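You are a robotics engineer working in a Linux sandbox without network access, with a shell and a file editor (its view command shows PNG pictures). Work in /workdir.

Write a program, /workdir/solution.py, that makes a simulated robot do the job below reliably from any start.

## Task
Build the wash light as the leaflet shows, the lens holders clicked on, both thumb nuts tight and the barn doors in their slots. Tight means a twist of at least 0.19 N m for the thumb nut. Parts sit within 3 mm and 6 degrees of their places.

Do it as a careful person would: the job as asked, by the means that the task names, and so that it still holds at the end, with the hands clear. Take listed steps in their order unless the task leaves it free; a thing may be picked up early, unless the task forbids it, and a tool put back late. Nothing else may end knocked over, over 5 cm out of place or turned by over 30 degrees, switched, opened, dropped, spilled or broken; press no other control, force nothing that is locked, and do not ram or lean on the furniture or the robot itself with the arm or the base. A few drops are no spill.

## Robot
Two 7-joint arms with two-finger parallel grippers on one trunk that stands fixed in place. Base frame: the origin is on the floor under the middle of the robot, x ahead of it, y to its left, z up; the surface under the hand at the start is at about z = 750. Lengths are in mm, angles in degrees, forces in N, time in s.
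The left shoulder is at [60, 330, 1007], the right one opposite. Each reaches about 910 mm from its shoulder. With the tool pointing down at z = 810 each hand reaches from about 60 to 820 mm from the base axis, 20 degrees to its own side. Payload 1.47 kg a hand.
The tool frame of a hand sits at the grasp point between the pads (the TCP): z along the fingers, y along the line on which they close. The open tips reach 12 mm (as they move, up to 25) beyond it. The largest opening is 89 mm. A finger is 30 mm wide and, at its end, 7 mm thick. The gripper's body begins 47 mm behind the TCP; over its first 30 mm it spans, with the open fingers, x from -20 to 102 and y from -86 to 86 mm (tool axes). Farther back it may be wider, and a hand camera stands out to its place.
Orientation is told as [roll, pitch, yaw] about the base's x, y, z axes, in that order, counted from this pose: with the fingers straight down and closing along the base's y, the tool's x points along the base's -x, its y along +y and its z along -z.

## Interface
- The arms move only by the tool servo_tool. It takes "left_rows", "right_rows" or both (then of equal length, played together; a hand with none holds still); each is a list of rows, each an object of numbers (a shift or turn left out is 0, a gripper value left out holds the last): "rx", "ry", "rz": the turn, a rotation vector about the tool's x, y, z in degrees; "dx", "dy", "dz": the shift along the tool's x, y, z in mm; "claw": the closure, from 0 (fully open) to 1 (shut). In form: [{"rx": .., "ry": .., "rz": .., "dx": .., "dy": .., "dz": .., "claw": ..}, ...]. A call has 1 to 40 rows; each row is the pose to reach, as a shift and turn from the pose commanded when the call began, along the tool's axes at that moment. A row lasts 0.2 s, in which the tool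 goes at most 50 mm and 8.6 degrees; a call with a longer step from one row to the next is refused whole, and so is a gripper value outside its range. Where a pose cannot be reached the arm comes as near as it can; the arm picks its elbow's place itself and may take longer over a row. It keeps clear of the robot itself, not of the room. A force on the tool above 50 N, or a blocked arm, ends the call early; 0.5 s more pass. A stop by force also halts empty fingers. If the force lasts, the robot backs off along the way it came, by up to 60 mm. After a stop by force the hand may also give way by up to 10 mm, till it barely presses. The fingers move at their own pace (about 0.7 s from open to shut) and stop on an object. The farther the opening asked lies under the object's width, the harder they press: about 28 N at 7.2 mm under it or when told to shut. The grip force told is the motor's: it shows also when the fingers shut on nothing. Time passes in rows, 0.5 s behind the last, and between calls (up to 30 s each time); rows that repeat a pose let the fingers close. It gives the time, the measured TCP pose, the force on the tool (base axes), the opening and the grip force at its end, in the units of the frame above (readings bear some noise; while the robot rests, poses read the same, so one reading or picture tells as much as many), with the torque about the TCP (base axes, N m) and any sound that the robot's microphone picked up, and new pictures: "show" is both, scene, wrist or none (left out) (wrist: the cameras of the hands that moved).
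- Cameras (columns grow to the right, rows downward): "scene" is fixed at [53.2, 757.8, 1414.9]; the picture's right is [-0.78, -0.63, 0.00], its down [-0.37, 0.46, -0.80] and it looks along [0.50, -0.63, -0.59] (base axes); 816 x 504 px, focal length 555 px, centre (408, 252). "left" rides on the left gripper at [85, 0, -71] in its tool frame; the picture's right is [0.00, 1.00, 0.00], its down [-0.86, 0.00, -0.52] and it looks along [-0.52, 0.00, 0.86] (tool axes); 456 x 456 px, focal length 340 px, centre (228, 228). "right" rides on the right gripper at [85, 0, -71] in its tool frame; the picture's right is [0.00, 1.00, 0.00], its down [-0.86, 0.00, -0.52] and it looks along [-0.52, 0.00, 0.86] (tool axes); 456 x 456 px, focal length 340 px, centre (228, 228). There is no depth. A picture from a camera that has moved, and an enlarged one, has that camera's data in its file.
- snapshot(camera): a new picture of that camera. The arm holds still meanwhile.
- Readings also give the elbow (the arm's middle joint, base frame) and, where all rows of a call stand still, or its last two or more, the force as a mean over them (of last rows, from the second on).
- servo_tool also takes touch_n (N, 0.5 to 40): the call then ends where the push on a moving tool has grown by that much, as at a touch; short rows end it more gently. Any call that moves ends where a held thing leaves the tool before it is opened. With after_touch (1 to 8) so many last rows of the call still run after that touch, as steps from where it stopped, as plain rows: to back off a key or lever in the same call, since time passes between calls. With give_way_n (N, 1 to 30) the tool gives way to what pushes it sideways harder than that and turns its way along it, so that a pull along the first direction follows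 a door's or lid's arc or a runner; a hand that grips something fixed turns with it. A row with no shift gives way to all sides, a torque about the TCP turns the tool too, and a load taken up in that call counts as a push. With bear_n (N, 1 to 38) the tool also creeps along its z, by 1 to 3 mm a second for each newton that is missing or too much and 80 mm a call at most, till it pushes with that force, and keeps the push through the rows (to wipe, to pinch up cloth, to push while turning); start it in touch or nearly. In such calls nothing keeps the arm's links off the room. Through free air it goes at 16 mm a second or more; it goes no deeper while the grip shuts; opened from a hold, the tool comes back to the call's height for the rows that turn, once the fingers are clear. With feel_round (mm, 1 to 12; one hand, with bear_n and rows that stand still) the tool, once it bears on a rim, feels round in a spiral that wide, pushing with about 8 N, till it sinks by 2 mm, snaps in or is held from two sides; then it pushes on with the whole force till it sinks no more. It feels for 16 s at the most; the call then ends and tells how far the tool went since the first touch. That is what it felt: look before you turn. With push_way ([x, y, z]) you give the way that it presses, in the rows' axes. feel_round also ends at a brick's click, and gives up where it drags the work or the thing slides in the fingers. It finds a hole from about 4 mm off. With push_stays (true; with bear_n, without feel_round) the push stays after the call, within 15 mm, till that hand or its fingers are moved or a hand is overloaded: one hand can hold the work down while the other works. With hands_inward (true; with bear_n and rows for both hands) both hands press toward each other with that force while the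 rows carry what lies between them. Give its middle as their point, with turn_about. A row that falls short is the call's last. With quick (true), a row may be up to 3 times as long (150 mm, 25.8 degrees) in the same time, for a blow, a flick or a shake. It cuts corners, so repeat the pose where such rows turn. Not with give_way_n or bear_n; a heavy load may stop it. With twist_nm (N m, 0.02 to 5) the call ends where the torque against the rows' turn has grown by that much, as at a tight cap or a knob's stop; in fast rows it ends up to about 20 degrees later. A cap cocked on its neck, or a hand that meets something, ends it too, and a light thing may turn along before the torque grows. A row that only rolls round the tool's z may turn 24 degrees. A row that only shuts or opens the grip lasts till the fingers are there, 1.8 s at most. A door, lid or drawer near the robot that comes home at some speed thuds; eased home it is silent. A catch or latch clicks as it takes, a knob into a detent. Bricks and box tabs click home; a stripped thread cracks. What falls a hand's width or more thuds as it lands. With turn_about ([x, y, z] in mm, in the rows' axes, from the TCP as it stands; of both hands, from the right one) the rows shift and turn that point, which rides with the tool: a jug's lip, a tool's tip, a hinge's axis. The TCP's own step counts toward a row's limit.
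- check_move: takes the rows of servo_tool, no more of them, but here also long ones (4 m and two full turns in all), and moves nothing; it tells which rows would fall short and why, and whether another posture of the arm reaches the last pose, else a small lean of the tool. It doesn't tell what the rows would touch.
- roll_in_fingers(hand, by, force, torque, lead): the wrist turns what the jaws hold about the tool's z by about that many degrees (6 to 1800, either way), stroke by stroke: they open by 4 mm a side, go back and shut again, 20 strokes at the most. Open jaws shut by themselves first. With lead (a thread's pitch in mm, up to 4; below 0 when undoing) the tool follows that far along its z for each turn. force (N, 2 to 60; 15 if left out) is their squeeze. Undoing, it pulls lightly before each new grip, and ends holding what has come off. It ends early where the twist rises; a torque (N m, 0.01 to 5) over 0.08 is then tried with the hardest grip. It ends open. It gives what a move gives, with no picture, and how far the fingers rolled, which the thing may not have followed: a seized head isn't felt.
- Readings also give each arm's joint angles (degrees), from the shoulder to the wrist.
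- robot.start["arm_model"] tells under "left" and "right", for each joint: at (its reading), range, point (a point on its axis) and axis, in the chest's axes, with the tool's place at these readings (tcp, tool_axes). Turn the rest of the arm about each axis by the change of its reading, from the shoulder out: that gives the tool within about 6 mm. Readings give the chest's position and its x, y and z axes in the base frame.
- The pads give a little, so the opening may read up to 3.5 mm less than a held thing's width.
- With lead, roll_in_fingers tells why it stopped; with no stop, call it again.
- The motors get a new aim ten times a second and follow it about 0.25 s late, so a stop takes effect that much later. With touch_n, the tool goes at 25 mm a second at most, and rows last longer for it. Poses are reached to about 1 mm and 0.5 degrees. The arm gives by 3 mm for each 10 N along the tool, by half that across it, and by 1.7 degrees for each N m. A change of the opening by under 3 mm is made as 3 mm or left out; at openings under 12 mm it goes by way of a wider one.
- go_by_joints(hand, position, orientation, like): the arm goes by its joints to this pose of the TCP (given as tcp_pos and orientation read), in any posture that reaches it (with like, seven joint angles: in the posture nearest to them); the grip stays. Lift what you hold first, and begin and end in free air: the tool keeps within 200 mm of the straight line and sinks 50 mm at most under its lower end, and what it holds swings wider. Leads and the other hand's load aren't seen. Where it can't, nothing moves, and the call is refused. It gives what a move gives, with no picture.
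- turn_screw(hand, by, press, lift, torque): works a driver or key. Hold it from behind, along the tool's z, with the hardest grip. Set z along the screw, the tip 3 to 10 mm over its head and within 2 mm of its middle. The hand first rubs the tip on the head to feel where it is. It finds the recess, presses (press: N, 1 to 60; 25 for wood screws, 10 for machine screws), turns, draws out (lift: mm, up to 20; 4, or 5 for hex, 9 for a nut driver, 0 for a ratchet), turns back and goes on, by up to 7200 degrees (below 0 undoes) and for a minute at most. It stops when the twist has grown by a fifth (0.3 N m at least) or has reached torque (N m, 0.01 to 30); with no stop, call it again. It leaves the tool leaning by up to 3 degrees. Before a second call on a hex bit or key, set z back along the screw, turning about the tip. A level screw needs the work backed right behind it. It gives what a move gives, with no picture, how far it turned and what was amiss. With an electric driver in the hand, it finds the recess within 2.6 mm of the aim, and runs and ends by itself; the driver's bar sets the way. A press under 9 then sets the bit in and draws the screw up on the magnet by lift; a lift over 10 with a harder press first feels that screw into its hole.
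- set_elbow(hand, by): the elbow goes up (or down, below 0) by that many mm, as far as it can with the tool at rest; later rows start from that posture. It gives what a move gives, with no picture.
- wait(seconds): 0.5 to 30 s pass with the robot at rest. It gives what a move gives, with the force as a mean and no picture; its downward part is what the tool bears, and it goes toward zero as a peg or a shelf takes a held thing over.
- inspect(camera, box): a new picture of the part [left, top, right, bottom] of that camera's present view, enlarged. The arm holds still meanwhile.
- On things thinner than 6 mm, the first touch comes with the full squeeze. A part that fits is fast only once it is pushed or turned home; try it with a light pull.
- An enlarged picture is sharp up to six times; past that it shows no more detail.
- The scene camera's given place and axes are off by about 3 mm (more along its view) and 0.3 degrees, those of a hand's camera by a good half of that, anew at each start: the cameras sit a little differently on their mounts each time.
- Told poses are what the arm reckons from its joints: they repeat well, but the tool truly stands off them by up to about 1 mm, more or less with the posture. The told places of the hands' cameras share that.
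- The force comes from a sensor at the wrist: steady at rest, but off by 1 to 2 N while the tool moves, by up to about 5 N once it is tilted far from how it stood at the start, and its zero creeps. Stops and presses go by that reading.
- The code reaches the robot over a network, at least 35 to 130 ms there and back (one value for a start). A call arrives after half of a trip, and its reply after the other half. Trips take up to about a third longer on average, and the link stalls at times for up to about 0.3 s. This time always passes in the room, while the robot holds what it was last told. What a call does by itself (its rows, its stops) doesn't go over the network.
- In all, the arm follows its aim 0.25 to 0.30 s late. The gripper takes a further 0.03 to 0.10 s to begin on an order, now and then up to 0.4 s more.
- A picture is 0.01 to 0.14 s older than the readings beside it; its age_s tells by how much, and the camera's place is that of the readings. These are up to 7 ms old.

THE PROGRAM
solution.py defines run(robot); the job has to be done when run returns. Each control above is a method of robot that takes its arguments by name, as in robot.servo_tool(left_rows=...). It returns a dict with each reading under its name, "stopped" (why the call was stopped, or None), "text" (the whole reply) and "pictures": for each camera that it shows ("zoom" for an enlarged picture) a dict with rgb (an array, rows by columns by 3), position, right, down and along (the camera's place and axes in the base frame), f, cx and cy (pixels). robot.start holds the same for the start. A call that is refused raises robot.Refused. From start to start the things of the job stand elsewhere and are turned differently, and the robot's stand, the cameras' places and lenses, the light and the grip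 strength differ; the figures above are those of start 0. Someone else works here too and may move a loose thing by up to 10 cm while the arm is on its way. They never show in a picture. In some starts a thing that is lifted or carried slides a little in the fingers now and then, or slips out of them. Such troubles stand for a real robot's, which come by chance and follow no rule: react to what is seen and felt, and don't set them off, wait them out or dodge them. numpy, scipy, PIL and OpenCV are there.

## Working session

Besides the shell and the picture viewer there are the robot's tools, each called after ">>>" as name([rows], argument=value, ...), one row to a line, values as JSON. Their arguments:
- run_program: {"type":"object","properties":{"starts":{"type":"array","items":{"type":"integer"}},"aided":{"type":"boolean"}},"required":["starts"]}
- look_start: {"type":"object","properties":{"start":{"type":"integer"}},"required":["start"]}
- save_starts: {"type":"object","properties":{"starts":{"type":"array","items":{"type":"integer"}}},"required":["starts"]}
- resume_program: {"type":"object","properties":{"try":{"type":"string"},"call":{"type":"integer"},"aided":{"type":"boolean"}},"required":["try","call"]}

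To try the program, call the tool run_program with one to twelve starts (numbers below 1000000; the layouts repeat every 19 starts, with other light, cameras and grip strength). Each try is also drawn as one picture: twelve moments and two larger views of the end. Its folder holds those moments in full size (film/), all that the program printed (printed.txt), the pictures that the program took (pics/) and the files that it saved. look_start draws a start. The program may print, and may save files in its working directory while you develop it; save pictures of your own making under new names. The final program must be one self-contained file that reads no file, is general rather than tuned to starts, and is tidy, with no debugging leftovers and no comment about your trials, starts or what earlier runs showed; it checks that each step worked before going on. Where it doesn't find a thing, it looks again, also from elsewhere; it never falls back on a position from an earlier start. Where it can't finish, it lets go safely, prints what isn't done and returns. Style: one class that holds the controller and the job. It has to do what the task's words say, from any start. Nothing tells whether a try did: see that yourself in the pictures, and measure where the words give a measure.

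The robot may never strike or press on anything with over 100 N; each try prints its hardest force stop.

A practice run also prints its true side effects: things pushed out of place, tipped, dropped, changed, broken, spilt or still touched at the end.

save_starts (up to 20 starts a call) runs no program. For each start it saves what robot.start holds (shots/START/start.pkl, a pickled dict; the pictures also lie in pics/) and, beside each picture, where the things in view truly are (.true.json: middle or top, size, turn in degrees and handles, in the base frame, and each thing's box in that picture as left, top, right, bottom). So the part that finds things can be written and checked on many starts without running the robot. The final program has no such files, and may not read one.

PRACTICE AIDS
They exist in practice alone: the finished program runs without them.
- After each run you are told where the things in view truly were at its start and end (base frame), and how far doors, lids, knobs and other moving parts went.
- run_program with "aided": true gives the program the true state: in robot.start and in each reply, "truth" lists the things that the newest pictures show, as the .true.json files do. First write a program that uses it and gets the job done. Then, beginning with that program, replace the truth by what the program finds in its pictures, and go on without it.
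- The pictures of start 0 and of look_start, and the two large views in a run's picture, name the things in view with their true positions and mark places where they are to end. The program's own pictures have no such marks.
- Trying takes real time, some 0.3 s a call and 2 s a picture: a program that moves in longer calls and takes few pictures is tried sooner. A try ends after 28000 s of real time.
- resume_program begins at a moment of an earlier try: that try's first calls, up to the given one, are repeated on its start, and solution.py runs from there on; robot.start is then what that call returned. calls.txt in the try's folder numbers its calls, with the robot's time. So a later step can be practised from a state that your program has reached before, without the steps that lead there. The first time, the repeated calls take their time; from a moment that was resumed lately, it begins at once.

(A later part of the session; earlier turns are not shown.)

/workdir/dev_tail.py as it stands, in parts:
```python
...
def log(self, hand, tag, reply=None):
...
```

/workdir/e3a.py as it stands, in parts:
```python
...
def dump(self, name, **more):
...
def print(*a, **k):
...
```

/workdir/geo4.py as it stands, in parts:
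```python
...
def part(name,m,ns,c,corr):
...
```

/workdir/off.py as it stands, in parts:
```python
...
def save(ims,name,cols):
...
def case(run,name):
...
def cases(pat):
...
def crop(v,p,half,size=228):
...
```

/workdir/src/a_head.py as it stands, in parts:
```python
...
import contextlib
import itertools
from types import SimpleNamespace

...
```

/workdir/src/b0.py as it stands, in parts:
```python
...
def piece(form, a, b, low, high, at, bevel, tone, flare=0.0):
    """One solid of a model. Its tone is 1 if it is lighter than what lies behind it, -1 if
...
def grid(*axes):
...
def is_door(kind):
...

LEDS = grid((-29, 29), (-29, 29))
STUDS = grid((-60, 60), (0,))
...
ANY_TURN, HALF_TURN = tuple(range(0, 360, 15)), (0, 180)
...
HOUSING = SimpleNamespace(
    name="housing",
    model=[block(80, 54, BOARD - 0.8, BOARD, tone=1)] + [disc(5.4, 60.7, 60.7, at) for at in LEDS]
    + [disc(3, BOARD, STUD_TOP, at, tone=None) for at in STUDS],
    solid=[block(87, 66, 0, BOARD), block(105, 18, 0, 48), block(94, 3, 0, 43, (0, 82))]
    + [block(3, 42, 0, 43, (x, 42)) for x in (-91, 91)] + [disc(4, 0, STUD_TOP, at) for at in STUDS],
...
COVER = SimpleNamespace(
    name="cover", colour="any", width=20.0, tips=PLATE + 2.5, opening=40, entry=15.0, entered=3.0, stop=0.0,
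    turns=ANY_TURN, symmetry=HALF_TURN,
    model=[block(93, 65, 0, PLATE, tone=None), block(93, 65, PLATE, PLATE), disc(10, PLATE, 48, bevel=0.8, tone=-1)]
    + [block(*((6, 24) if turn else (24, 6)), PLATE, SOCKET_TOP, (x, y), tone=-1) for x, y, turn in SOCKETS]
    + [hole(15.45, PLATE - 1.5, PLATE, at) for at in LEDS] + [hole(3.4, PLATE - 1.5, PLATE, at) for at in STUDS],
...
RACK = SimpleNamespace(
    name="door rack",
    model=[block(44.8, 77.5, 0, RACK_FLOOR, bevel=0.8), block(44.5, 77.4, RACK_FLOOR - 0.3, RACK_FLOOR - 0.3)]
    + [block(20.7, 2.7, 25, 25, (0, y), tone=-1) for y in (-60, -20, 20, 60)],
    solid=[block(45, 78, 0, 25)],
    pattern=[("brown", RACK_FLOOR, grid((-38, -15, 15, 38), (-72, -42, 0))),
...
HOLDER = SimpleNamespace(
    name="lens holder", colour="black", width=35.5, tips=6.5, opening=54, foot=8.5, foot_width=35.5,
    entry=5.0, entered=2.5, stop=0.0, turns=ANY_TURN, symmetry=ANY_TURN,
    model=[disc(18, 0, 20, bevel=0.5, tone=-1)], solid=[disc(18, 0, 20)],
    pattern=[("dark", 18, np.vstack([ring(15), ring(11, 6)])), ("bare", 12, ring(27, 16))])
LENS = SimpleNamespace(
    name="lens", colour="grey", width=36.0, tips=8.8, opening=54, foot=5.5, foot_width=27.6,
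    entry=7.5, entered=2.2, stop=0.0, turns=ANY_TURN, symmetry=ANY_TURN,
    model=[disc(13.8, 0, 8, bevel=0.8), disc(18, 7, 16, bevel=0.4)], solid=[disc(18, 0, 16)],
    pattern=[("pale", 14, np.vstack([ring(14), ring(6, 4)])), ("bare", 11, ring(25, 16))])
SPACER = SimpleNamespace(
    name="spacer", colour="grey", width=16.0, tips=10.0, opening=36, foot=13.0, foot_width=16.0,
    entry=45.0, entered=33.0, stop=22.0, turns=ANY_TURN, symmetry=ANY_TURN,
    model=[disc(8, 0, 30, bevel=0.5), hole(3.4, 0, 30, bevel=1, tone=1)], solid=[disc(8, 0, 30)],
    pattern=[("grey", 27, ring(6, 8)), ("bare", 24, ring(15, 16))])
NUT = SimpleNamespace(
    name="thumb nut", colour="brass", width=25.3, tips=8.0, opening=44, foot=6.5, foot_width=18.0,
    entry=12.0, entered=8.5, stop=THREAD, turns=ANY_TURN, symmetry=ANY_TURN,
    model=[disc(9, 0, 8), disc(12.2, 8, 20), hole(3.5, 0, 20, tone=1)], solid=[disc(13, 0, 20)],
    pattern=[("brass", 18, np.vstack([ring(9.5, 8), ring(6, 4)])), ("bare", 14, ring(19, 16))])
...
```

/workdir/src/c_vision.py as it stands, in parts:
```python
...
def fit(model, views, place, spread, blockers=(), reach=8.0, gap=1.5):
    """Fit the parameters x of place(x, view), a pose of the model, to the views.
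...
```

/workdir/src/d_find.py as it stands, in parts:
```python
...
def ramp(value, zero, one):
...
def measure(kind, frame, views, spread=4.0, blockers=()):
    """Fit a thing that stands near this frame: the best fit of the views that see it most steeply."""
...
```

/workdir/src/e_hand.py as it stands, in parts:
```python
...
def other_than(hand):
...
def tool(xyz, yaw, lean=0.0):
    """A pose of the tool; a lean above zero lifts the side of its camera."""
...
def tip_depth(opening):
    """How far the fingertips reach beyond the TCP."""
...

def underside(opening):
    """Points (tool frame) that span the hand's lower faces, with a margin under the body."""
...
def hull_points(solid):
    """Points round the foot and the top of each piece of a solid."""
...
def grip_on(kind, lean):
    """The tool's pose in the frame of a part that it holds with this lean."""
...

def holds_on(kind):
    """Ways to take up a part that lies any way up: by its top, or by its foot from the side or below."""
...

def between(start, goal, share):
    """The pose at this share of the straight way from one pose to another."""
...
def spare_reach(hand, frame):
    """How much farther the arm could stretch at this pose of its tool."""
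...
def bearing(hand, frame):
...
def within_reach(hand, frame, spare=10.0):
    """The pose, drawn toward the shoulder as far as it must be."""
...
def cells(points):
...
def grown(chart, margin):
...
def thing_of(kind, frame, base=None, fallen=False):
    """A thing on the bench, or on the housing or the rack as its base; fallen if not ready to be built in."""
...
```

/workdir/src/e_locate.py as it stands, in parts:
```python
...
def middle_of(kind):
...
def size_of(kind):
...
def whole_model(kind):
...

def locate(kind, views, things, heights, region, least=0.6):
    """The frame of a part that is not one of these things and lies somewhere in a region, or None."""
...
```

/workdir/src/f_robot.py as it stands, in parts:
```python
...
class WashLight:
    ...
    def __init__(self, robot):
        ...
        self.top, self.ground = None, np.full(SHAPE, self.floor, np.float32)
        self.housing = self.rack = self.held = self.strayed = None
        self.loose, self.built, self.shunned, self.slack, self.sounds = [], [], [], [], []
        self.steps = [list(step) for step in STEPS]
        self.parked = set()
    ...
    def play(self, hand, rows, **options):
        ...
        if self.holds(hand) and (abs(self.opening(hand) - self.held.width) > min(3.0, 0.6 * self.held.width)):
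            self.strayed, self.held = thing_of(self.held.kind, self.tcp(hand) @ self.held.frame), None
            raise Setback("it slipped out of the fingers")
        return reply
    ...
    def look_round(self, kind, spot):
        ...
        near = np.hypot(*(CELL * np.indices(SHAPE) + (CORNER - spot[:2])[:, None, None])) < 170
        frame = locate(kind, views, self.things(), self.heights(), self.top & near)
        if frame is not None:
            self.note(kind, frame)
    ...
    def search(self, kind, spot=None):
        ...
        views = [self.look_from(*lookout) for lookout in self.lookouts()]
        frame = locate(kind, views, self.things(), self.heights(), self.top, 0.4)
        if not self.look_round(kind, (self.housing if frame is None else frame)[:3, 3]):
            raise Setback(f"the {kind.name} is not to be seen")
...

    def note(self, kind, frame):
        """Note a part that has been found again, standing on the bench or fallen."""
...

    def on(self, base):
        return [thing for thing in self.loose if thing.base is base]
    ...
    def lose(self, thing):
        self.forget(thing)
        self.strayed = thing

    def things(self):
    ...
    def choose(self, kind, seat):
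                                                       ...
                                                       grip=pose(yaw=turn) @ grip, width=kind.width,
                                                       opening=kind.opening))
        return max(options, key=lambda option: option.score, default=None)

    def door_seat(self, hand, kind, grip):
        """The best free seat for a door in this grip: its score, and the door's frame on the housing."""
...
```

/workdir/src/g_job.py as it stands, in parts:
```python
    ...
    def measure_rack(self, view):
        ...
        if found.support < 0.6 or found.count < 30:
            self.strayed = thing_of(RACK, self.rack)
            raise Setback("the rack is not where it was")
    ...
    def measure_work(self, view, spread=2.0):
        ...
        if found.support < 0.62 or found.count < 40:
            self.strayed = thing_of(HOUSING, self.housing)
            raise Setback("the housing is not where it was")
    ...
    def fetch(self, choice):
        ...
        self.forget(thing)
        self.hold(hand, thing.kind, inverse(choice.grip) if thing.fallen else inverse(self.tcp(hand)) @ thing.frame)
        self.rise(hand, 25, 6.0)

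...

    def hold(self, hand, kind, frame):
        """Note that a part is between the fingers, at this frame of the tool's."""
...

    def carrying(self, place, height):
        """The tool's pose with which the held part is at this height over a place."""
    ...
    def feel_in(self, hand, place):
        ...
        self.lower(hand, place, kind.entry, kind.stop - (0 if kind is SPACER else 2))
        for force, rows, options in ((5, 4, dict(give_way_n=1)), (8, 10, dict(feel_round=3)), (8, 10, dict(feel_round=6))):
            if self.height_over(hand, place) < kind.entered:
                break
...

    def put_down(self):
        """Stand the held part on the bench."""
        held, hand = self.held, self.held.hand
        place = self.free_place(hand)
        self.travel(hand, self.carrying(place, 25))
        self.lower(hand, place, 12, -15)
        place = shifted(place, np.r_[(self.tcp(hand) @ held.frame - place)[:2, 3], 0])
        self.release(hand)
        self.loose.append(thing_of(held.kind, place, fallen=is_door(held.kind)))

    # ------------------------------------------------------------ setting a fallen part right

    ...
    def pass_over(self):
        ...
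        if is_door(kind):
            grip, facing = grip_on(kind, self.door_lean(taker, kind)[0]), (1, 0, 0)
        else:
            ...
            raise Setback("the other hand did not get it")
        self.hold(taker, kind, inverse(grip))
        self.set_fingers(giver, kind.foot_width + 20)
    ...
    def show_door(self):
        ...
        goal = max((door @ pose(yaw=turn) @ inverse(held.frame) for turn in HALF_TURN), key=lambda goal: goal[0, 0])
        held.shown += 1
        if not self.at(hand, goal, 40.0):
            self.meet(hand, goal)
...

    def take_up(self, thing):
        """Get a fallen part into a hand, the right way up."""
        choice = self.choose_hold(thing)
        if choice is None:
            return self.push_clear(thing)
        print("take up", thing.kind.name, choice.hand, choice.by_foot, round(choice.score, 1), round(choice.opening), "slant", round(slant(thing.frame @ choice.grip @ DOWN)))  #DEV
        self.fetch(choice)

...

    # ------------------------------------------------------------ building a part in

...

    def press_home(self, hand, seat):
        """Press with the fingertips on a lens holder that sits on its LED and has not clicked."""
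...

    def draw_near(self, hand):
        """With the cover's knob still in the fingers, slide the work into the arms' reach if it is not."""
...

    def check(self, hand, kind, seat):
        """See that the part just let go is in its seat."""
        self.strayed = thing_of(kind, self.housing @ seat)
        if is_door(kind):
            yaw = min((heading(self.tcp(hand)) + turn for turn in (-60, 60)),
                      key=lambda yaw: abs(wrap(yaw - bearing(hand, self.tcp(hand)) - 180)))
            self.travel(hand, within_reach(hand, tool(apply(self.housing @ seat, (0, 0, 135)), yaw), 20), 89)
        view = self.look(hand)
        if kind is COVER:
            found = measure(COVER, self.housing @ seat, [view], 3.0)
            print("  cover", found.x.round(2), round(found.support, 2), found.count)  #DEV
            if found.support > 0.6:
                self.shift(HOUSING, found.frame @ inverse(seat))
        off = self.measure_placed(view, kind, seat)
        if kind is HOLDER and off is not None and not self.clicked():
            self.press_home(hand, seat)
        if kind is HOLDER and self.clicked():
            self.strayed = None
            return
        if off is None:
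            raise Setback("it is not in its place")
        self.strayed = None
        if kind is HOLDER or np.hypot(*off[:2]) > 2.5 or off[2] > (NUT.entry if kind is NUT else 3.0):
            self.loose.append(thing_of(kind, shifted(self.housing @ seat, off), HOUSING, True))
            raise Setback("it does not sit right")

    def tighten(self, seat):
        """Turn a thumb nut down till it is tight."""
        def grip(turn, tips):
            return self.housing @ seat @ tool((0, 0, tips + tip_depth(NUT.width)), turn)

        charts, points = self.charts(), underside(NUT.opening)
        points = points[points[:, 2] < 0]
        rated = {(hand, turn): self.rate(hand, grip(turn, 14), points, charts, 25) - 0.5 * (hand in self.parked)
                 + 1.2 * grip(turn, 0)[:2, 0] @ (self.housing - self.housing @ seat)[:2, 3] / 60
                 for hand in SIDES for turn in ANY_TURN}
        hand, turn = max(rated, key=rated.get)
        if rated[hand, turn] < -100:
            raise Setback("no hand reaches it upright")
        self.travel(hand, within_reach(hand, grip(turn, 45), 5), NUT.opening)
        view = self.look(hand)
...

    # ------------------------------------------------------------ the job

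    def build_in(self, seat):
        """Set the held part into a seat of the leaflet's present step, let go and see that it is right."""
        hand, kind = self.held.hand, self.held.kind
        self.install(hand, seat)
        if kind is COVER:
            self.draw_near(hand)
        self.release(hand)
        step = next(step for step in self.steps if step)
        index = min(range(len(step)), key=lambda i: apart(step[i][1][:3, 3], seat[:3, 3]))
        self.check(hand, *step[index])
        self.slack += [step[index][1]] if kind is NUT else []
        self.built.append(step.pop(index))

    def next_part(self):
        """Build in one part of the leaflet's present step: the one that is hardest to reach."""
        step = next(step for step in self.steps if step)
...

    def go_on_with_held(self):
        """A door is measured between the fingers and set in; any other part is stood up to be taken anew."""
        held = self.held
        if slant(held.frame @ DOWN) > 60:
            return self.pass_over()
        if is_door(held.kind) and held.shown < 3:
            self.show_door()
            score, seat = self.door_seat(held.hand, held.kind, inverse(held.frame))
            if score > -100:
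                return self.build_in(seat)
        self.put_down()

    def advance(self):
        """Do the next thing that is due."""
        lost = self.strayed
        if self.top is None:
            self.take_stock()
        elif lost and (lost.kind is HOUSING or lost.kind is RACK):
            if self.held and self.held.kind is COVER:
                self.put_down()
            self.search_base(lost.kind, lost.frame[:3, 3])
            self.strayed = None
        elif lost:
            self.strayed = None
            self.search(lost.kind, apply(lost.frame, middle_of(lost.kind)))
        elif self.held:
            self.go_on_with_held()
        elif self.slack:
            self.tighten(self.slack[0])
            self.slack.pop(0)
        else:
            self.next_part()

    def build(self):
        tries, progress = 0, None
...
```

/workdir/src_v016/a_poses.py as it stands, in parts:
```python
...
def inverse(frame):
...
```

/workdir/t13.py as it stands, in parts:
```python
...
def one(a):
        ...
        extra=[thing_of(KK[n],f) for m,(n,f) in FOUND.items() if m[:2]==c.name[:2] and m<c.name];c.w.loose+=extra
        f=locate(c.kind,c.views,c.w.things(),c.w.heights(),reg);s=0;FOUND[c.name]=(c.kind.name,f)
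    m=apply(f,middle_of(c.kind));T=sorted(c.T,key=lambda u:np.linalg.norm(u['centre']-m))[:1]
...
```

View /workdir/start0/pics/000_scene.png

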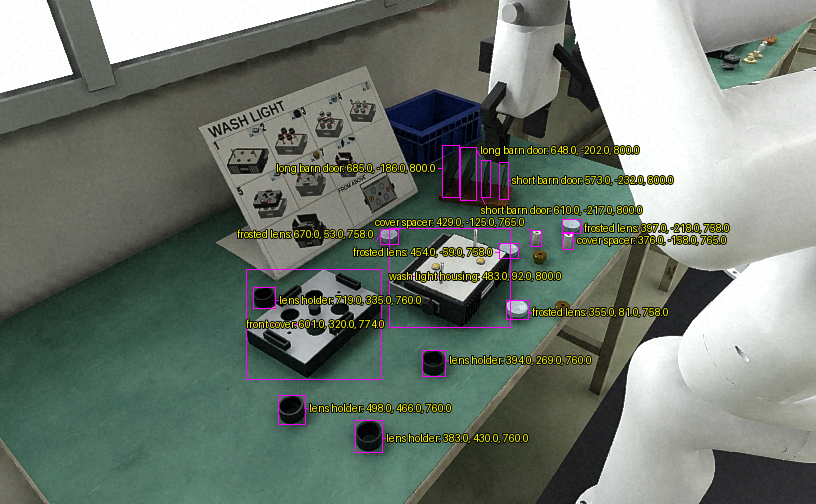

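```bash
cd /workdir && cat > t16.py <<'EOF'
from off import *
import io,contextlib
from multiprocessing import Pool
def many(L):
  out=[];extra=[]
  for a in L:
    c=case(*a);w=c.w;w.parked=set();w.loose+=extra
    reg=w.top&(np.hypot(*(np.indices(SHAPE)*CELL+(CORNER-c.spot[:2])[:,None,None]))<170)
    with contextlib.redirect_stdout(io.StringIO()) as o:
        f=locate(c.kind,c.views,w.things(),w.heights(),reg,0.5)
        if f is not None:w.note(c.kind,f)
    if f is None:
        out.append('%s %s NOT FOUND %s spot %s T %s'%(c.name,c.kind.name,o.getvalue().strip(),c.spot.round(),c.T[:1]));continue
    t=w.loose[-1];w.loose=[u for u in w.loose if u is t or not any(u is e for e in extra)];extra.append(t)
    if a[0][:3]=='018':w.loose=[u for u in w.loose if u is t or u.kind not in (HOLDER,LENS,SPACER)]
    pickle.dump((t.frame,t.fallen,t.base is HOUSING),open('/workdir/pics/%s.pkl'%c.name,'wb'))
    if not t.fallen:out.append('%s %s stands'%(c.name,c.kind.name));continue
    t0=time.time();h=w.choose_hold(t)
    out.append('%s %s tilt %d z %d %.1fs '%(c.name,c.kind.name,slant(f),apply(f,middle_of(c.kind))[2],time.time()-t0)+('NONE' if h is None else '%s foot %d score %.1f open %d slant %d lean %d'%(h.hand,h.by_foot,h.score,h.opening-h.width,slant(t.frame@h.grip@DOWN),np.degrees(np.arctan2(h.grip[2,0],-h.grip[2,2])))))
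  return out
L=cases('018')+cases('019')
for o in Pool(2).map(many,[list(g) for _,g in itertools.groupby(L,lambda a:a[0])],1):print('\n'.join(o))
EOF
OMP_NUM_THREADS=1 timeout 550 python3 t16.py
```

```text
20d0 thumb nut tilt 14 z 844 0.2s right foot 0 score 19.5 open 15 slant 6 lean -8
20d1 thumb nut tilt 69 z 761 0.1s left foot 0 score 15.7 open 15 slant 37 lean 31
20d2 long barn door tilt 24 z 800 1.1s right foot 0 score 19.0 open 16 slant 1 lean -24
20d3 short barn door tilt 72 z 760 1.1s left foot 1 score 17.5 open 16 slant 2 lean -75
20d4 long barn door tilt 106 z 760 1.1s NONE
20d5 short barn door tilt 91 z 751 1.1s left foot 1 score 16.9 open 16 slant 1 lean 89
23d0 thumb nut tilt 179 z 759 0.1s left foot 1 score 19.0 open 16 slant 0 lean 180
23d1 thumb nut stands
23d2 short barn door tilt 91 z 752 1.1s right foot 1 score 17.5 open 16 slant 1 lean 89
23d3 long barn door tilt 88 z 753 1.1s left foot 1 score 16.4 open 16 slant 13 lean 75
23d4 short barn door tilt 32 z 785 1.1s NONE
23d5 long barn door tilt 146 z 803 1.0s left foot 1 score 13.1 open 16 slant 33 lean 180
26d0 thumb nut tilt 0 z 816 0.2s left foot 0 score 21.3 open 15 slant 0 lean 0
26d1 thumb nut tilt 179 z 759 0.1s left foot 1 score 16.1 open 16 slant 0 lean 180
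26d2 long barn door tilt 91 z 752 1.1s right foot 1 score 17.6 open 16 slant 1 lean 89
26d3 long barn door tilt 91 z 751 1.1s right foot 1 score 17.0 open 16 slant 1 lean 89
26d4 short barn door tilt 91 z 752 1.1s left foot 1 score 17.2 open 16 slant 1 lean -89
26d5 short barn door tilt 90 z 777 1.0s right foot 1 score 17.7 open 16 slant 0 lean 89
29d0 thumb nut tilt 67 z 844 0.1s NONE
29d1 thumb nut tilt 1 z 842 0.2s left foot 0 score 20.5 open 15 slant 1 lean 0
29d2 long barn door tilt 104 z 759 1.2s right foot 1 score 9.2 open 7 slant 29 lean -75
29d3 long barn door tilt 0 z 786 1.1s right foot 0 score 21.4 open 16 slant 0 lean 0
29d4 short barn door tilt 83 z 848 1.1s NONE
29d5 short barn door tilt 66 z 764 1.0s left foot 1 score 14.1 open 16 slant 8 lean 75
21d0 lens tilt 179 z 758 0.1s left foot 1 score 19.0 open 16 slant 0 lean 180
21d1 spacer tilt 178 z 840 0.2s left foot 0 score 21.1 open 16 slant 1 lean 0
21d2 lens holder tilt 0 z 815 0.2s left foot 0 score 12.5 open 16 slant 32 lean -31
21d3 spacer NOT FOUND locate [(0.4, 0.63, 0.52, 11.0, 89.0), (0.28, 0.62, 0.47, 13.0, 84.0), (0.19, 0.61, 0.3, 9.0, 74.0)] spot [692.  24. 827.] T [{'name': 'cover spacer', 'centre': [692.0, 28.0, 801.0], 'yaw': 14.0, 'tilt': 36}]
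21d4 lens stands
25d0 lens tilt 96 z 768 0.1s NONE
25d1 spacer stands
25d2 lens holder stands
25d3 spacer stands
25d4 lens tilt 0 z 814 0.2s left foot 0 score 21.3 open 16 slant 0 lean 0
28d0 lens tilt 25 z 818 0.2s left foot 0 score 16.4 open 16 slant 25 lean 0
28d1 spacer stands
28d2 lens holder stands
28d3 spacer stands
28d4 lens tilt 177 z 758 0.1s left foot 1 score 18.8 open 16 slant 2 lean 180
31d1 spacer NOT FOUND locate [(0.48, 1.12, 0.31, -3.0, 60.0), (0.43, 1.12, 0.3, -4.0, 71.0), (0.42, 1.12, 0.3, -5.0, 110.0)] spot [458.  92. 820.] T [{'name': 'cover spacer', 'centre': [473.0, 107.0, 758.0], 'yaw': -12.0, 'tilt': 90}]
31d2 lens holder stands
31d3 spacer NOT FOUND locate [(0.49, 1.35, 0.31, -2.0, 118.0), (0.49, 1.31, 0.31, -1.0, 108.0), (0.49, 1.34, 0.31, -2.0, 74.0)] spot [559.  -6. 864.] T [{'name': 'cover spacer', 'centre': [561.0, -16.0, 814.0], 'yaw': -22.0, 'tilt': 90}]
31d4 lens stands
```

```bash
cd /workdir && sed -i 's/f=locate(c.kind,c.views,c.w.things(),c.w.heights(),reg);/f=locate(c.kind,c.views,c.w.things(),c.w.heights(),reg,0);/' t13.py && OMP_NUM_THREADS=1 timeout 550 python3 t13.py 019 21d1 21d3 31d1 31d3 25d1 25d3
```

```text
21d1 spacer 4s [(0.49, 1.41, 0.31, 1.0, 132.0), (0.46, 1.41, 0.28, -1.0, 49.0), (0.44, 1.41, 0.4, 5.0, 101.0)] 0 mid [493.  25. 765.] tilt 132 | err [139.1  64.2  76.2] tilt 0
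21d3 spacer 4s [(0.97, 1.18, 0.8, 0.0, 179.0), (0.97, 1.15, 0.8, 0.0, 1.0), (0.97, 1.16, 0.79, 0.0, 179.0)] 0 mid [633.  88. 841.] tilt 179 | err [-1.   0.8  0.5] tilt 0
25d1 spacer 4s [(1.18, 1.91, 1.0, -1.0, 180.0), (1.18, 1.91, 1.0, -1.0, 180.0), (1.18, 1.91, 1.0, -1.0, 180.0)] 0 mid [672. 218. 766.] tilt 180 | err [-0.5 -0.3 -0.7] tilt 0
25d3 spacer 4s [(1.16, 1.87, 0.98, -1.0, 180.0), (1.16, 1.87, 0.98, -1.0, 180.0), (1.15, 1.87, 0.97, -1.0, 0.0)] 0 mid [708. 164. 766.] tilt 180 | err [-0.6 -0.5 -0.6] tilt 0
31d1 spacer 4s [(1.08, 0.99, 0.94, 0.0, 90.0), (1.08, 1.0, 0.93, 0.0, 90.0), (0.31, 1.03, 0.31, 6.0, 90.0)] 0 mid [473. 108. 758.] tilt 90 | err [-0.  -0.9 -0.2] tilt 90
31d3 spacer 4s [(0.96, 0.83, 0.84, 0.0, 90.0), (0.96, 0.84, 0.83, 0.0, 90.0), (0.94, 0.85, 0.81, 0.0, 90.0)] 0 mid [561. -15. 814.] tilt 90 | err [-0.1 -0.6  0.1] tilt 90
```

```bash
cd /workdir && cat > t17.py <<'EOF'
from off import *
import sys
ims=[]
for a in cases('018')+cases('019'):
    if a[0][-2:]+a[1] in sys.argv[1:]:
        c=case(*a);
        try: f=pickle.load(open('/workdir/pics/%s.pkl'%c.name,'rb'))[0];m=apply(f,middle_of(c.kind))
        except Exception: m=np.array(c.T[0]['centre'])
        print(c.name,apply(inverse(c.w.housing),m).round())
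        for v in c.views[::2][:3]:ims.append(crop(v,m,110,250))
save(ims,'h5',6)
EOF
python3 t17.py 20d4 23d4 29d0 29d4 25d0 21d3
```

```text
20d4 [302. 190.  11.]
23d4 [ 111. -285.   36.]
29d0 [32.  4. 95.]
29d4 [-74.  13.  99.]
21d3 [37. 72. 52.]
25d0 [-161.  -41.   19.]
```

View /workdir/pics/h5.png

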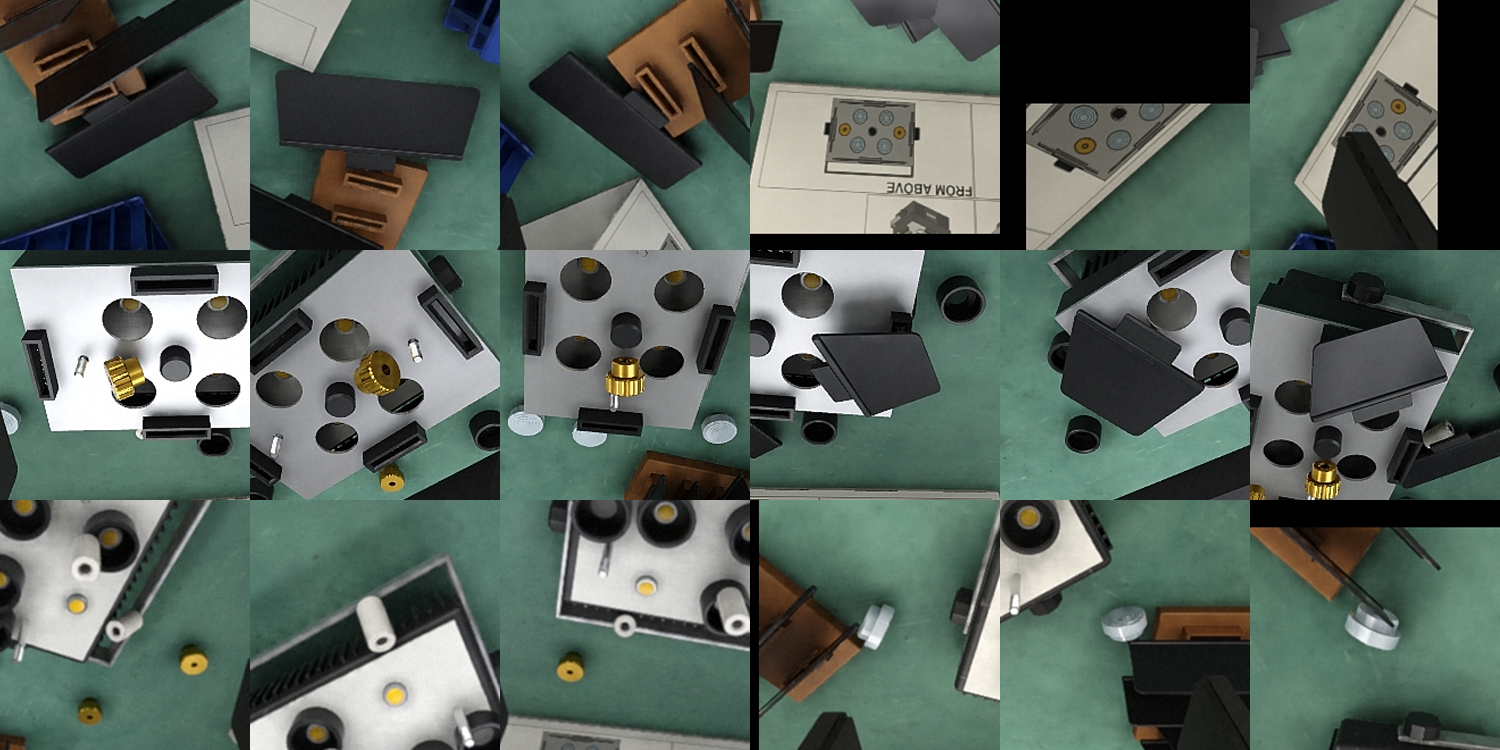

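```bash
cd /workdir && cp -r src src_v019 && python3 - <<'EOF'
import re
def sub(f,a,b,n=1):
    s=open(f).read();assert s.count(a)>=1,(f,a);assert n==0 or s.count(a)==n,(f,a,s.count(a));open(f,'w').write(s.replace(a,b))
def cut(f,a,b,new):
    s=open(f).read();i=s.index(a);j=s.index(b,i) if b else len(s);open(f,'w').write(s[:i]+new+s[j:])
H='src/e_hand.py';L='src/e_locate.py';F='src/f_robot.py';G='src/g_job.py'
cut(H,'def holds_on(kind):','def between(','''def hold_of(grip, width, by, merit):
    return SimpleNamespace(grip=grip, width=width, by=by, merit=merit)


def holds_on(kind):
    """Ways to take up a part that lies any way up: by its top, or by its foot from the side or below."""
    holds = [hold_of(grip_on(kind, lean), kind.width, "top", 4 - abs(lean) / 16) for lean in range(-32, 33, 8)]
    if kind is COVER:
        return holds
    tip, spin = tip_depth(kind.foot_width), pose(yaw=90 * is_door(kind))
    grips = [(spin @ tool((0, 0, kind.foot + 2.5), 0, side * lean) @ pose((-side * 17.5, 0, depth - tip)), depth)
             for side in (-1, 1) for lean in ((75, 90, 110, 130) if is_door(kind) else (90,))
             for depth in ((2.0, 3.5, 6, 10) if is_door(kind) else (3, 6, 10))]
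    grips += [(spin @ tool((0, 0, kind.foot - tip), 0, 180), 10)]
    return holds + [hold_of(grip, kind.foot_width, "foot", np.sqrt(depth) - 1.5) for grip, depth in grips]


def pinches_on(kind):
    """Ways that only serve to lift a part out of a tight spot: from end to end, or across."""
    if kind is COVER:
        return []
    widest = max(kind.model, key=lambda piece: piece.a)
    spots = [(pose((0, 0, widest.high / 2), roll=roll), widest.high) for roll in (-90, 90)]
    if is_door(kind):
        spots += [(pose((side * (kind.length - 12), 0, 58), turn, side * lean * np.cos(np.radians(turn))), kind.width)
                  for side in (-1, 1) for lean in (0, 45, 90) for turn in HALF_TURN]
    else:
        spots += [(pose((0, 0, (widest.low + widest.high) / 2), 0, lean), kind.width) for lean in range(0, 360, 60)]
    return [hold_of(spot @ tool((0, 0, 0), 0, lean) @ pose((aside, 0, depth - tip_depth(width))), width, "side",
                    np.sqrt(depth) - abs(aside) / 8 - 1)
            for spot, width in spots for lean in (-20, 0, 20) for aside in (-10, 0, 10) for depth in (0.8, 3.5, 8)]


''')
cut(L,'def locate(',None,'''def good_guesses(kind, table, all_clues, heights, region, known, rng):
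    """Search by chance and refinement: a few scores and frames, none with its middle at a known place."""
    size = size_of(kind)

    def rated(turns, middles, step):
        fresh = np.all([np.linalg.norm(middles - place, axis=1) > radius for place, radius in known], 0)
        blur = 0.7 + step * (0.8 + size / 20)
        return likeness(table, turns, middles, all_clues, blur) * fresh * region[cells(middles)]

    turns, middles = first_guesses(kind, all_clues, heights, region, rng)
    scores = rated(turns, middles, 1)
    for count, alike, step in ((400, 6, 1), (250, 4, 0.8), (150, 3, 0.6), (100, 2, 0.5), (60, 2, 0.35),
                               (40, 1, 0.25), (25, 1, 0.15), (16, 1, 0.1)):
        best = best_and_varied(scores, turns, middles, size, count, alike)
        shape = len(best), 5000 // len(best)
        changes = rng.normal(0, step, (*shape, 6)) * np.linspace(0, 1, shape[1])[:, None]
        swings = Rotation.from_rotvec(0.4 * changes[..., 3:].reshape(-1, 3)).as_matrix().reshape(*shape, 3, 3)
        turns, middles = turns[best, None] @ swings, middles[best, None] + (3 + size / 8) * changes[..., :3]
        scores = rated(turns.reshape(-1, 3, 3), middles.reshape(-1, 3), step).reshape(shape)
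        best = np.arange(len(best)), scores.argmax(1)
        turns, middles, scores = turns[best], middles[best], scores[best]
    return [(scores[i], np.vstack([np.c_[turns[i], middles[i] - turns[i] @ middle_of(kind)], (0, 0, 0, 1)]))
            for i in best_and_varied(scores, turns, middles, size, 8, 1)]


def locate(kind, views, things, heights, region, least=0.6):
    """The frame of a part that is not one of these things and lies somewhere in a region, or None."""
    rng, table, core = np.random.default_rng(0), outline_table(kind), -grown(-heights, 6)
    all_clues = [clues(view, kind, things, heights) for view in views]
    known = [(apply(thing.frame, middle_of(kind)), 10) for thing in things if thing.kind is kind]
    blockers, found = [(thing.kind.solid[:1], thing.frame) for thing in things], []
    for _ in range(3):
        guesses = good_guesses(kind, table, all_clues, heights, region, known, rng)
        known.append((apply(guesses[0][1], middle_of(kind)), 22))
        guesses += [(score, turned(frame, kind, (0, 0, 0, 180, 0, 0))) for score, frame in guesses if kind is HOLDER]
        for score, start in guesses:
            fitted = fit(whole_model(kind), views, lambda x, _: turned(start, kind, x), (1.2, 1.2, 1.2, 3, 3, 3),
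                         blockers, reach=5.0, gap=1.5 + size_of(kind) / 50)
            middle = apply(fitted.frame, middle_of(kind))
            sunk = resting_levels(kind, fitted.frame[None, :3, :3], middle[None], core)[0] - middle[2]
            merit = fitted.support + 0.15 * min(score, 1.2) - 0.04 * np.clip(sunk - 1.5, 0, 4)
            found.append((merit * ramp(fitted.count, 30, 90), fitted.frame))
        merit, frame = max(found, key=lambda option: option[0])
        print("  locate", round(merit, 2), apply(frame, middle_of(kind)).round(), round(slant(frame)))  #DEV
        if merit > 0.8:
            break
    return frame if merit > least else None
''')
# controller
sub(F,'''        self.housing = self.rack = self.held = self.strayed = None
        self.loose, self.built, self.shunned, self.slack, self.sounds = [], [], [], [], []
''','''        self.housing = self.rack = self.held = None
        self.loose, self.strayed, self.built, self.slack, self.shunned, self.sounds = [], [], [], [], [], []
''')
sub(F,'''            self.strayed, self.held = thing_of(self.held.kind, self.tcp(hand) @ self.held.frame), None
''','''            self.strayed.append(thing_of(self.held.kind, self.tcp(hand) @ self.held.frame))
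            self.held = None
''')
sub(F,'''        frame = locate(kind, views, self.things(), self.heights(), self.top & near)
''','''        frame = self.find_big(COVER, views, spot, (150, 150)) if kind is COVER else None
        if frame is None:
            frame = locate(kind, views, self.things(), self.heights(), self.top & near)
''')
sub(F,'''        frame = locate(kind, views, self.things(), self.heights(), self.top, 0.4)
''','''        frame = locate(kind, views, self.things(), self.heights(), self.top, 0.35)
''')
cut(F,'    def note(self, kind, frame):','    def on(self, base):','''    def present_step(self):
        return next(step for step in self.steps if step)

    def count_in(self, index):
        """Note that a part of the leaflet's present step is in its seat."""
        kind, seat = self.present_step().pop(index)
        self.built.append((kind, seat))
        self.slack += [seat] * (kind is NUT)

    def note(self, kind, frame):
        """Note a part that has been found again: in its seat, standing on the bench, or fallen."""
        if kind is SPACER and slant(frame) > 90:
            frame = turned(frame, kind, (0, 0, 0, 180, 0, 0))
        if kind.symmetry is ANY_TURN:
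            frame = frame @ pose(yaw=np.degrees(np.arctan2(frame[2, 1], frame[2, 0])))
        print("  noted", kind.name, apply(frame, middle_of(kind)).round(), "tilt", round(slant(frame)))  #DEV
        for index, (wanted, seat) in enumerate(self.present_step()):
            off = inverse(self.housing @ seat) @ frame
            square = kind.symmetry is ANY_TURN or abs(wrap(heading(off), 180)) < 5
            if wanted is kind and square and slant(off) < 6 and seated(kind, off[:3, 3]):
                if kind is not HOLDER or self.press_home(seat) or off[2, 3] < 1:
                    return self.count_in(index)
        if slant(frame) < 7 and frame[2, 3] < self.floor + 3 and not is_door(kind):
            self.loose.append(thing_of(kind, pose((*frame[:2, 3], self.floor), heading(frame))))
        else:
            on_housing = np.all(abs(apply(inverse(self.housing) @ frame, middle_of(kind))[:2]) < (90, 66))
            self.loose.append(thing_of(kind, frame, HOUSING if on_housing else None, True))

''')
sub(F,'''        self.strayed = thing
''','''        self.strayed.append(thing)
''')
sub('src/b0.py','''LEDS = grid(''','''def seated(kind, off):
    """Whether a part that is so far off its seat is in it; a thumb nut only has to sit on its stud."""
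    return off is not None and np.hypot(*off[:2]) < 2.5 and off[2] < (NUT.entry if kind is NUT else 3.0)


LEDS = grid(''')
sub(F,'''                                                       opening=kind.opening))''','''                                                       opening=kind.opening, by="top"))''')
cut(F,'    def door_seat(',None,'''    def best_seat(self, hand, kind, grip, charts):
        """The best free seat for a part in this grip: its score, and the part's frame on the housing."""
        return max(((score, seat @ pose(yaw=turn)) for wanted, seat in self.present_step() if wanted is kind
                    for turn, score in self.put_poses(hand, kind, self.housing @ seat, grip, charts).items()
                    if turn in kind.symmetry), key=lambda option: option[0])

    def door_lean(self, hand, kind, charts):
        """The best lean for this hand to set a door in with, and its score."""
        rated = {lean: self.best_seat(hand, kind, grip_on(kind, lean), charts)[0] - abs(lean) / 5
                 for lean in self.LEANS}
        return max(rated.items(), key=lambda option: option[1])

    def hold_options(self, thing, holds, charts):
        """The ways in which a hand can get these holds on a fallen part, each with its score."""
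        kind, turns = thing.kind, [pose(yaw=turn) for turn in thing.kind.turns]
        sets_in = {hand: not is_door(kind) or self.door_lean(hand, kind, charts)[1] > -100 for hand in SIDES}
        for hold, turn in itertools.product(holds, turns):
            grip = turn @ hold.grip
            goal = thing.frame @ grip
            for hand in SIDES if slant(goal @ DOWN) < 47 else ():
                rating, room = max((self.rate(hand, goal, underside(hold.width + room), charts, 30) + room / 6, room)
                                   for room in (16, 11, 7))
                if rating < -100:
                    continue
                if hold.by == "top":
                    useful = kind.symmetry is ANY_TURN or self.best_seat(hand, kind, grip, charts)[0] > -100
                else:
                    useful = hold.by == "foot" and sets_in[other_than(hand)]
                score = rating + hold.merit + 8 * useful - slant(goal @ DOWN) / 10 - 6 * abs(goal[2, 1])
                yield SimpleNamespace(score=score, thing=thing, hand=hand, grip=grip, width=hold.width,
                                      opening=hold.width + room, by=hold.by)

    def choose_hold(self, thing):
        """The best hand and grip for taking up a fallen part."""
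        charts = self.charts(thing)
        options = list(self.hold_options(thing, holds_on(thing.kind), charts))
        if all(option.score < 11 for option in options):
            options += self.hold_options(thing, pinches_on(thing.kind), charts)
        if not options:
            self.lose(thing)
            raise Setback(f"no hand can get hold of the {thing.kind.name}")
        return max(options, key=lambda option: option.score)

    def free_place(self, hand):
        """A clear place on the bench for the held part, if possible one that both hands reach."""
        held, size, rest = self.held, size_of(self.held.kind), pose()
        hull = np.vstack(hull_points(held.kind.solid))
        if held.by != "top":
            rest = DOWN @ held.frame
            rest = shifted(rest, -np.r_[apply(rest, middle_of(held.kind))[:2], apply(rest, hull)[:, 2].min()])
        room = CELL * ndimage.distance_transform_edt(self.top & (self.heights() < self.floor + 1))
        charts, points, options = self.charts(), np.vstack([underside(held.width + 8), apply(held.frame, hull)]), []
        for x, y in grid(range(260, 760, 20), range(-500, 501, 20)):
            if room[cells((x, y))] > min(size + 12, 70):
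                spare = min(spare_reach(name, tool((x, y, self.floor + 100), 0)) for name in SIDES)
                options.append((min(room[cells((x, y))] - size, 70) + min(spare, 50) / 2
                                - apart((x, y), self.tcp(hand)[:3, 3]) / 20, x, y))
        for _, x, y in sorted(options, reverse=True):
            rated = {turn: self.rate(hand, pose((x, y, self.floor + 8), turn) @ rest @ inverse(held.frame), points,
                                     charts, 40) for turn in ANY_TURN}
            if max(rated.values()) > 0:
                return pose((x, y, self.floor), max(rated, key=rated.get)) @ rest
        raise Setback("there is no room to put it down")

''')
sub(H,'''def underside(opening):''','''@functools.lru_cache(maxsize=64)
def underside(opening):''')
sub('src/a_head.py','import itertools\n','import functools\nimport itertools\n')
# job
sub(G,'self.strayed = thing_of(RACK, self.rack)','self.strayed.append(thing_of(RACK, self.rack))')
sub(G,'self.strayed = thing_of(HOUSING, self.housing)','self.strayed.append(thing_of(HOUSING, self.housing))')
sub(G,'''        self.hold(hand, thing.kind, inverse(choice.grip) if thing.fallen else inverse(self.tcp(hand)) @ thing.frame)
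''','''        frame = inverse(choice.grip) if thing.fallen else inverse(self.tcp(hand)) @ thing.frame
        self.hold(hand, thing.kind, frame, choice.by)
''')
cut(G,'    def hold(self','    def carrying(','''    def hold(self, hand, kind, frame, by):
        """Note that a part is between the fingers, at this frame of the tool's, by its top, foot or side."""
        middle = apply(frame, middle_of(kind))
        self.held = SimpleNamespace(hand=hand, kind=kind, frame=shifted(frame, (0, -middle[1], 0)), by=by,
                                    width=self.opening(hand), tries=0)

''')
sub(G,'''        for force, rows, options in ((5, 4, dict(give_way_n=1)), (8, 10, dict(feel_round=3)), (8, 10, dict(feel_round=6))):
''','''        ways = [(5, 4, dict(give_way_n=1)), (8, 10, dict(feel_round=3)), (8, 10, dict(feel_round=6))]
        for force, rows, options in ways[:2] if is_door(kind) else ways:
''')
cut(G,'    def put_down(','    # ------------------------------------------------------------ setting a fallen','''    def put_down(self):
        """Stand or lay the held part on the bench."""
        held, hand = self.held, self.held.hand
        place = self.free_place(hand)
        self.travel(hand, self.carrying(place, 25))
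        self.lower(hand, place, 12, -15)
        thing = thing_of(held.kind, shifted(place, np.r_[(self.tcp(hand) @ held.frame - place)[:2, 3], 0]))
        (self.loose if held.by == "top" and not is_door(held.kind) else self.strayed).append(thing)
        self.release(hand)

''')
sub(G,'self.door_lean(taker, kind)[0]','self.door_lean(taker, kind, self.charts())[0]')
sub(G,'self.hold(taker, kind, inverse(grip))','self.hold(taker, kind, inverse(grip), "top")')
sub(G,'        held.shown += 1\n','')
cut(G,'    def take_up(','    # ------------------------------------------------------------ building a part in','''    def take_up(self, thing):
        """Get a fallen part into a hand."""
        choice = self.choose_hold(thing)
        print("take up", thing.kind.name, choice.hand, choice.by, round(choice.score, 1), round(choice.width), round(choice.opening), "slant", round(slant(thing.frame @ choice.grip @ DOWN)))  #DEV
        self.fetch(choice)

''')
cut(G,'    def press_home(','    def draw_near(','''    def press_home(self, seat):
        """Press with the fingertips on a lens holder that sits on its LED; tells whether it clicked."""
        hand, turn = self.upright_hand(seat, 20, 22)
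        top, self.sounds = self.housing @ seat @ tool((0, 0, 20 + tip_depth(22)), turn), []
        for force in (24, 32):
            if not self.clicked():
                self.travel(hand, shifted(top, (0, 0, 18)), 22)
                self.move(hand, [shifted(top, (0, 0, -2))], 2.0, touch_n=4)
                self.bear(hand, force, 10, give_way_n=2)
                self.ease(hand)
                self.rise(hand, 45, 9.0)
        return self.clicked()

''')
cut(G,'    def check(self','    # ------------------------------------------------------------ the job','''    def check(self, hand, kind, seat):
        """Whether the part just let go is seen to be in its seat."""
        if is_door(kind):
            yaw = min((heading(self.tcp(hand)) + turn for turn in (-60, 60)),
                      key=lambda yaw: abs(wrap(yaw - bearing(hand, self.tcp(hand)) - 180)))
            self.travel(hand, within_reach(hand, tool(apply(self.housing @ seat, (0, 0, 135)), yaw), 20), 89)
        view = self.look(hand)
        if kind is COVER:
            found = measure(COVER, self.housing @ seat, [view], 3.0)
            print("  cover", found.x.round(2), round(found.support, 2), found.count)  #DEV
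            if found.support > 0.6:
                self.shift(HOUSING, found.frame @ inverse(seat))
        if not seated(kind, self.measure_placed(view, kind, seat)):
            self.measure_work(view, 4.0)
            if not seated(kind, self.measure_placed(view, kind, seat)):
                return False
        return kind is not HOLDER or self.clicked() or self.press_home(seat)

    def tighten(self, seat):
        """Turn a thumb nut down till it is tight."""
        def grip(turn, tips):
            return self.housing @ seat @ tool((0, 0, tips + tip_depth(NUT.width)), turn)

        def roll(by):
            self.move(hand, [grip(heading(self.tcp(hand)) - heading(self.housing), 14)], 3.0, touch_n=6)
            reply = self.call("roll_in_fingers", hand=hand, by=by, lead=0.5 * np.sign(by), torque=self.TORQUE)
            self.log(hand, "roll", reply)  #DEV
            return reply["stopped"]

        hand, turn = self.upright_hand(seat, 14, NUT.opening)
        self.travel(hand, within_reach(hand, grip(turn, 45), 5), NUT.opening)
        view = self.look(hand)
        self.measure_work(view)
        self.measure_placed(view, NUT, seat)  #DEV
        self.move(hand, [grip(turn, 28)], 3.0, touch_n=6)
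        stop = next((stop for stop in map(roll, [1080] * 5) if stop), "")
        self.rise(hand, 32, 8.0)
        self.travel(hand, within_reach(hand, grip(turn, 45), 5), NUT.opening)
        view = self.look(hand)
        self.measure_work(view, 4.0)
        off = self.measure_placed(view, NUT, seat)
        if "twist" not in stop or off is None or off[2] > 2.2:
            raise Setback("it is not tight")

''')
sub(F,'    def hold_options(','''    def upright_hand(self, seat, tips, opening):
        """The best hand and turn for working straight down on a seat, with the fingertips so high over it."""
        charts, points = self.charts(), underside(opening)
        inward = (self.housing - self.housing @ seat)[:2, 3]
        goals = {turn: self.housing @ seat @ tool((0, 0, tips + tip_depth(opening)), turn) for turn in ANY_TURN}
        rated = {(hand, turn): self.rate(hand, goal, points[points[:, 2] < 0], charts, 25)
                 - 0.5 * (hand in self.parked) + goal[:2, 0] @ inward / 50
                 for hand in SIDES for turn, goal in goals.items()}
        if max(rated.values()) < -100:
            raise Setback("no hand reaches it upright")
        return max(rated, key=rated.get)

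    def hold_options(''')
cut(G,'    def build_in(','    def next_part(','''    def build_in(self, seat):
        """Set the held part into a seat of the leaflet's present step, let go and see that it is right."""
        hand, kind, step = self.held.hand, self.held.kind, self.present_step()
        index = min(range(len(step)), key=lambda i: apart(step[i][1][:3, 3], seat[:3, 3]))
        self.install(hand, seat)
        if kind is COVER:
            self.draw_near(hand)
        self.strayed.append(thing_of(kind, self.housing @ seat))
        self.release(hand)
        if not self.check(hand, *step[index]):
            raise Setback("it does not sit right")
        self.strayed.pop()
        self.count_in(index)

''')
sub(G,'        step = next(step for step in self.steps if step)\n        for kind, _ in step:','        step = self.present_step()\n        for kind, _ in step:')
cut(G,'    def go_on_with_held(','    def build(self):','''    def go_on_with_held(self):
        """Set in a door or the cover, measured anew; put any other part on the bench to be taken anew."""
        held = self.held
        held.tries += 1
        if held.tries <= 3 and held.by == "foot":
            return self.pass_over()
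        if held.tries <= 3 and held.by == "top" and held.kind.symmetry is HALF_TURN:
            if is_door(held.kind):
                self.show_door()
            score, seat = self.best_seat(held.hand, held.kind, inverse(held.frame), self.charts())
            if score > -100:
                return self.build_in(seat)
        self.put_down()

    def advance(self):
        """Do the next thing that is due."""
        if self.top is None:
            self.take_stock()
        elif self.strayed:
            lost = self.strayed.pop()
            if lost.kind is HOUSING or lost.kind is RACK:
                self.search_base(lost.kind, lost.frame[:3, 3])
            else:
                self.search(lost.kind, apply(lost.frame, middle_of(lost.kind)))
        elif self.held:
            self.go_on_with_held()
        elif self.slack:
            self.tighten(self.slack[0])
            self.slack.pop(0)
        else:
            self.next_part()

''')
EOF
grep -n "strayed\|door_seat\|by_foot\|shown" src/*.py
```

```text
src/f_robot.py:26:        self.loose, self.strayed, self.built, self.slack, self.shunned, self.sounds = [], [], [], [], [], []
src/f_robot.py:55:            self.strayed.append(thing_of(self.held.kind, self.tcp(hand) @ self.held.frame))
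src/f_robot.py:363:        self.strayed.append(thing)
src/g_job.py:8:            self.strayed.append(thing_of(RACK, self.rack))
src/g_job.py:29:            self.strayed.append(thing_of(HOUSING, self.housing))
src/g_job.py:148:        (self.loose if held.by == "top" and not is_door(held.kind) else self.strayed).append(thing)
src/g_job.py:202:        print("  shown", found.x.round(2), round(found.support, 2), found.count)  #DEV
src/g_job.py:332:        self.strayed.append(thing_of(kind, self.housing @ seat))
src/g_job.py:336:        self.strayed.pop()
src/g_job.py:388:        elif self.strayed:
src/g_job.py:389:            lost = self.strayed.pop()
```

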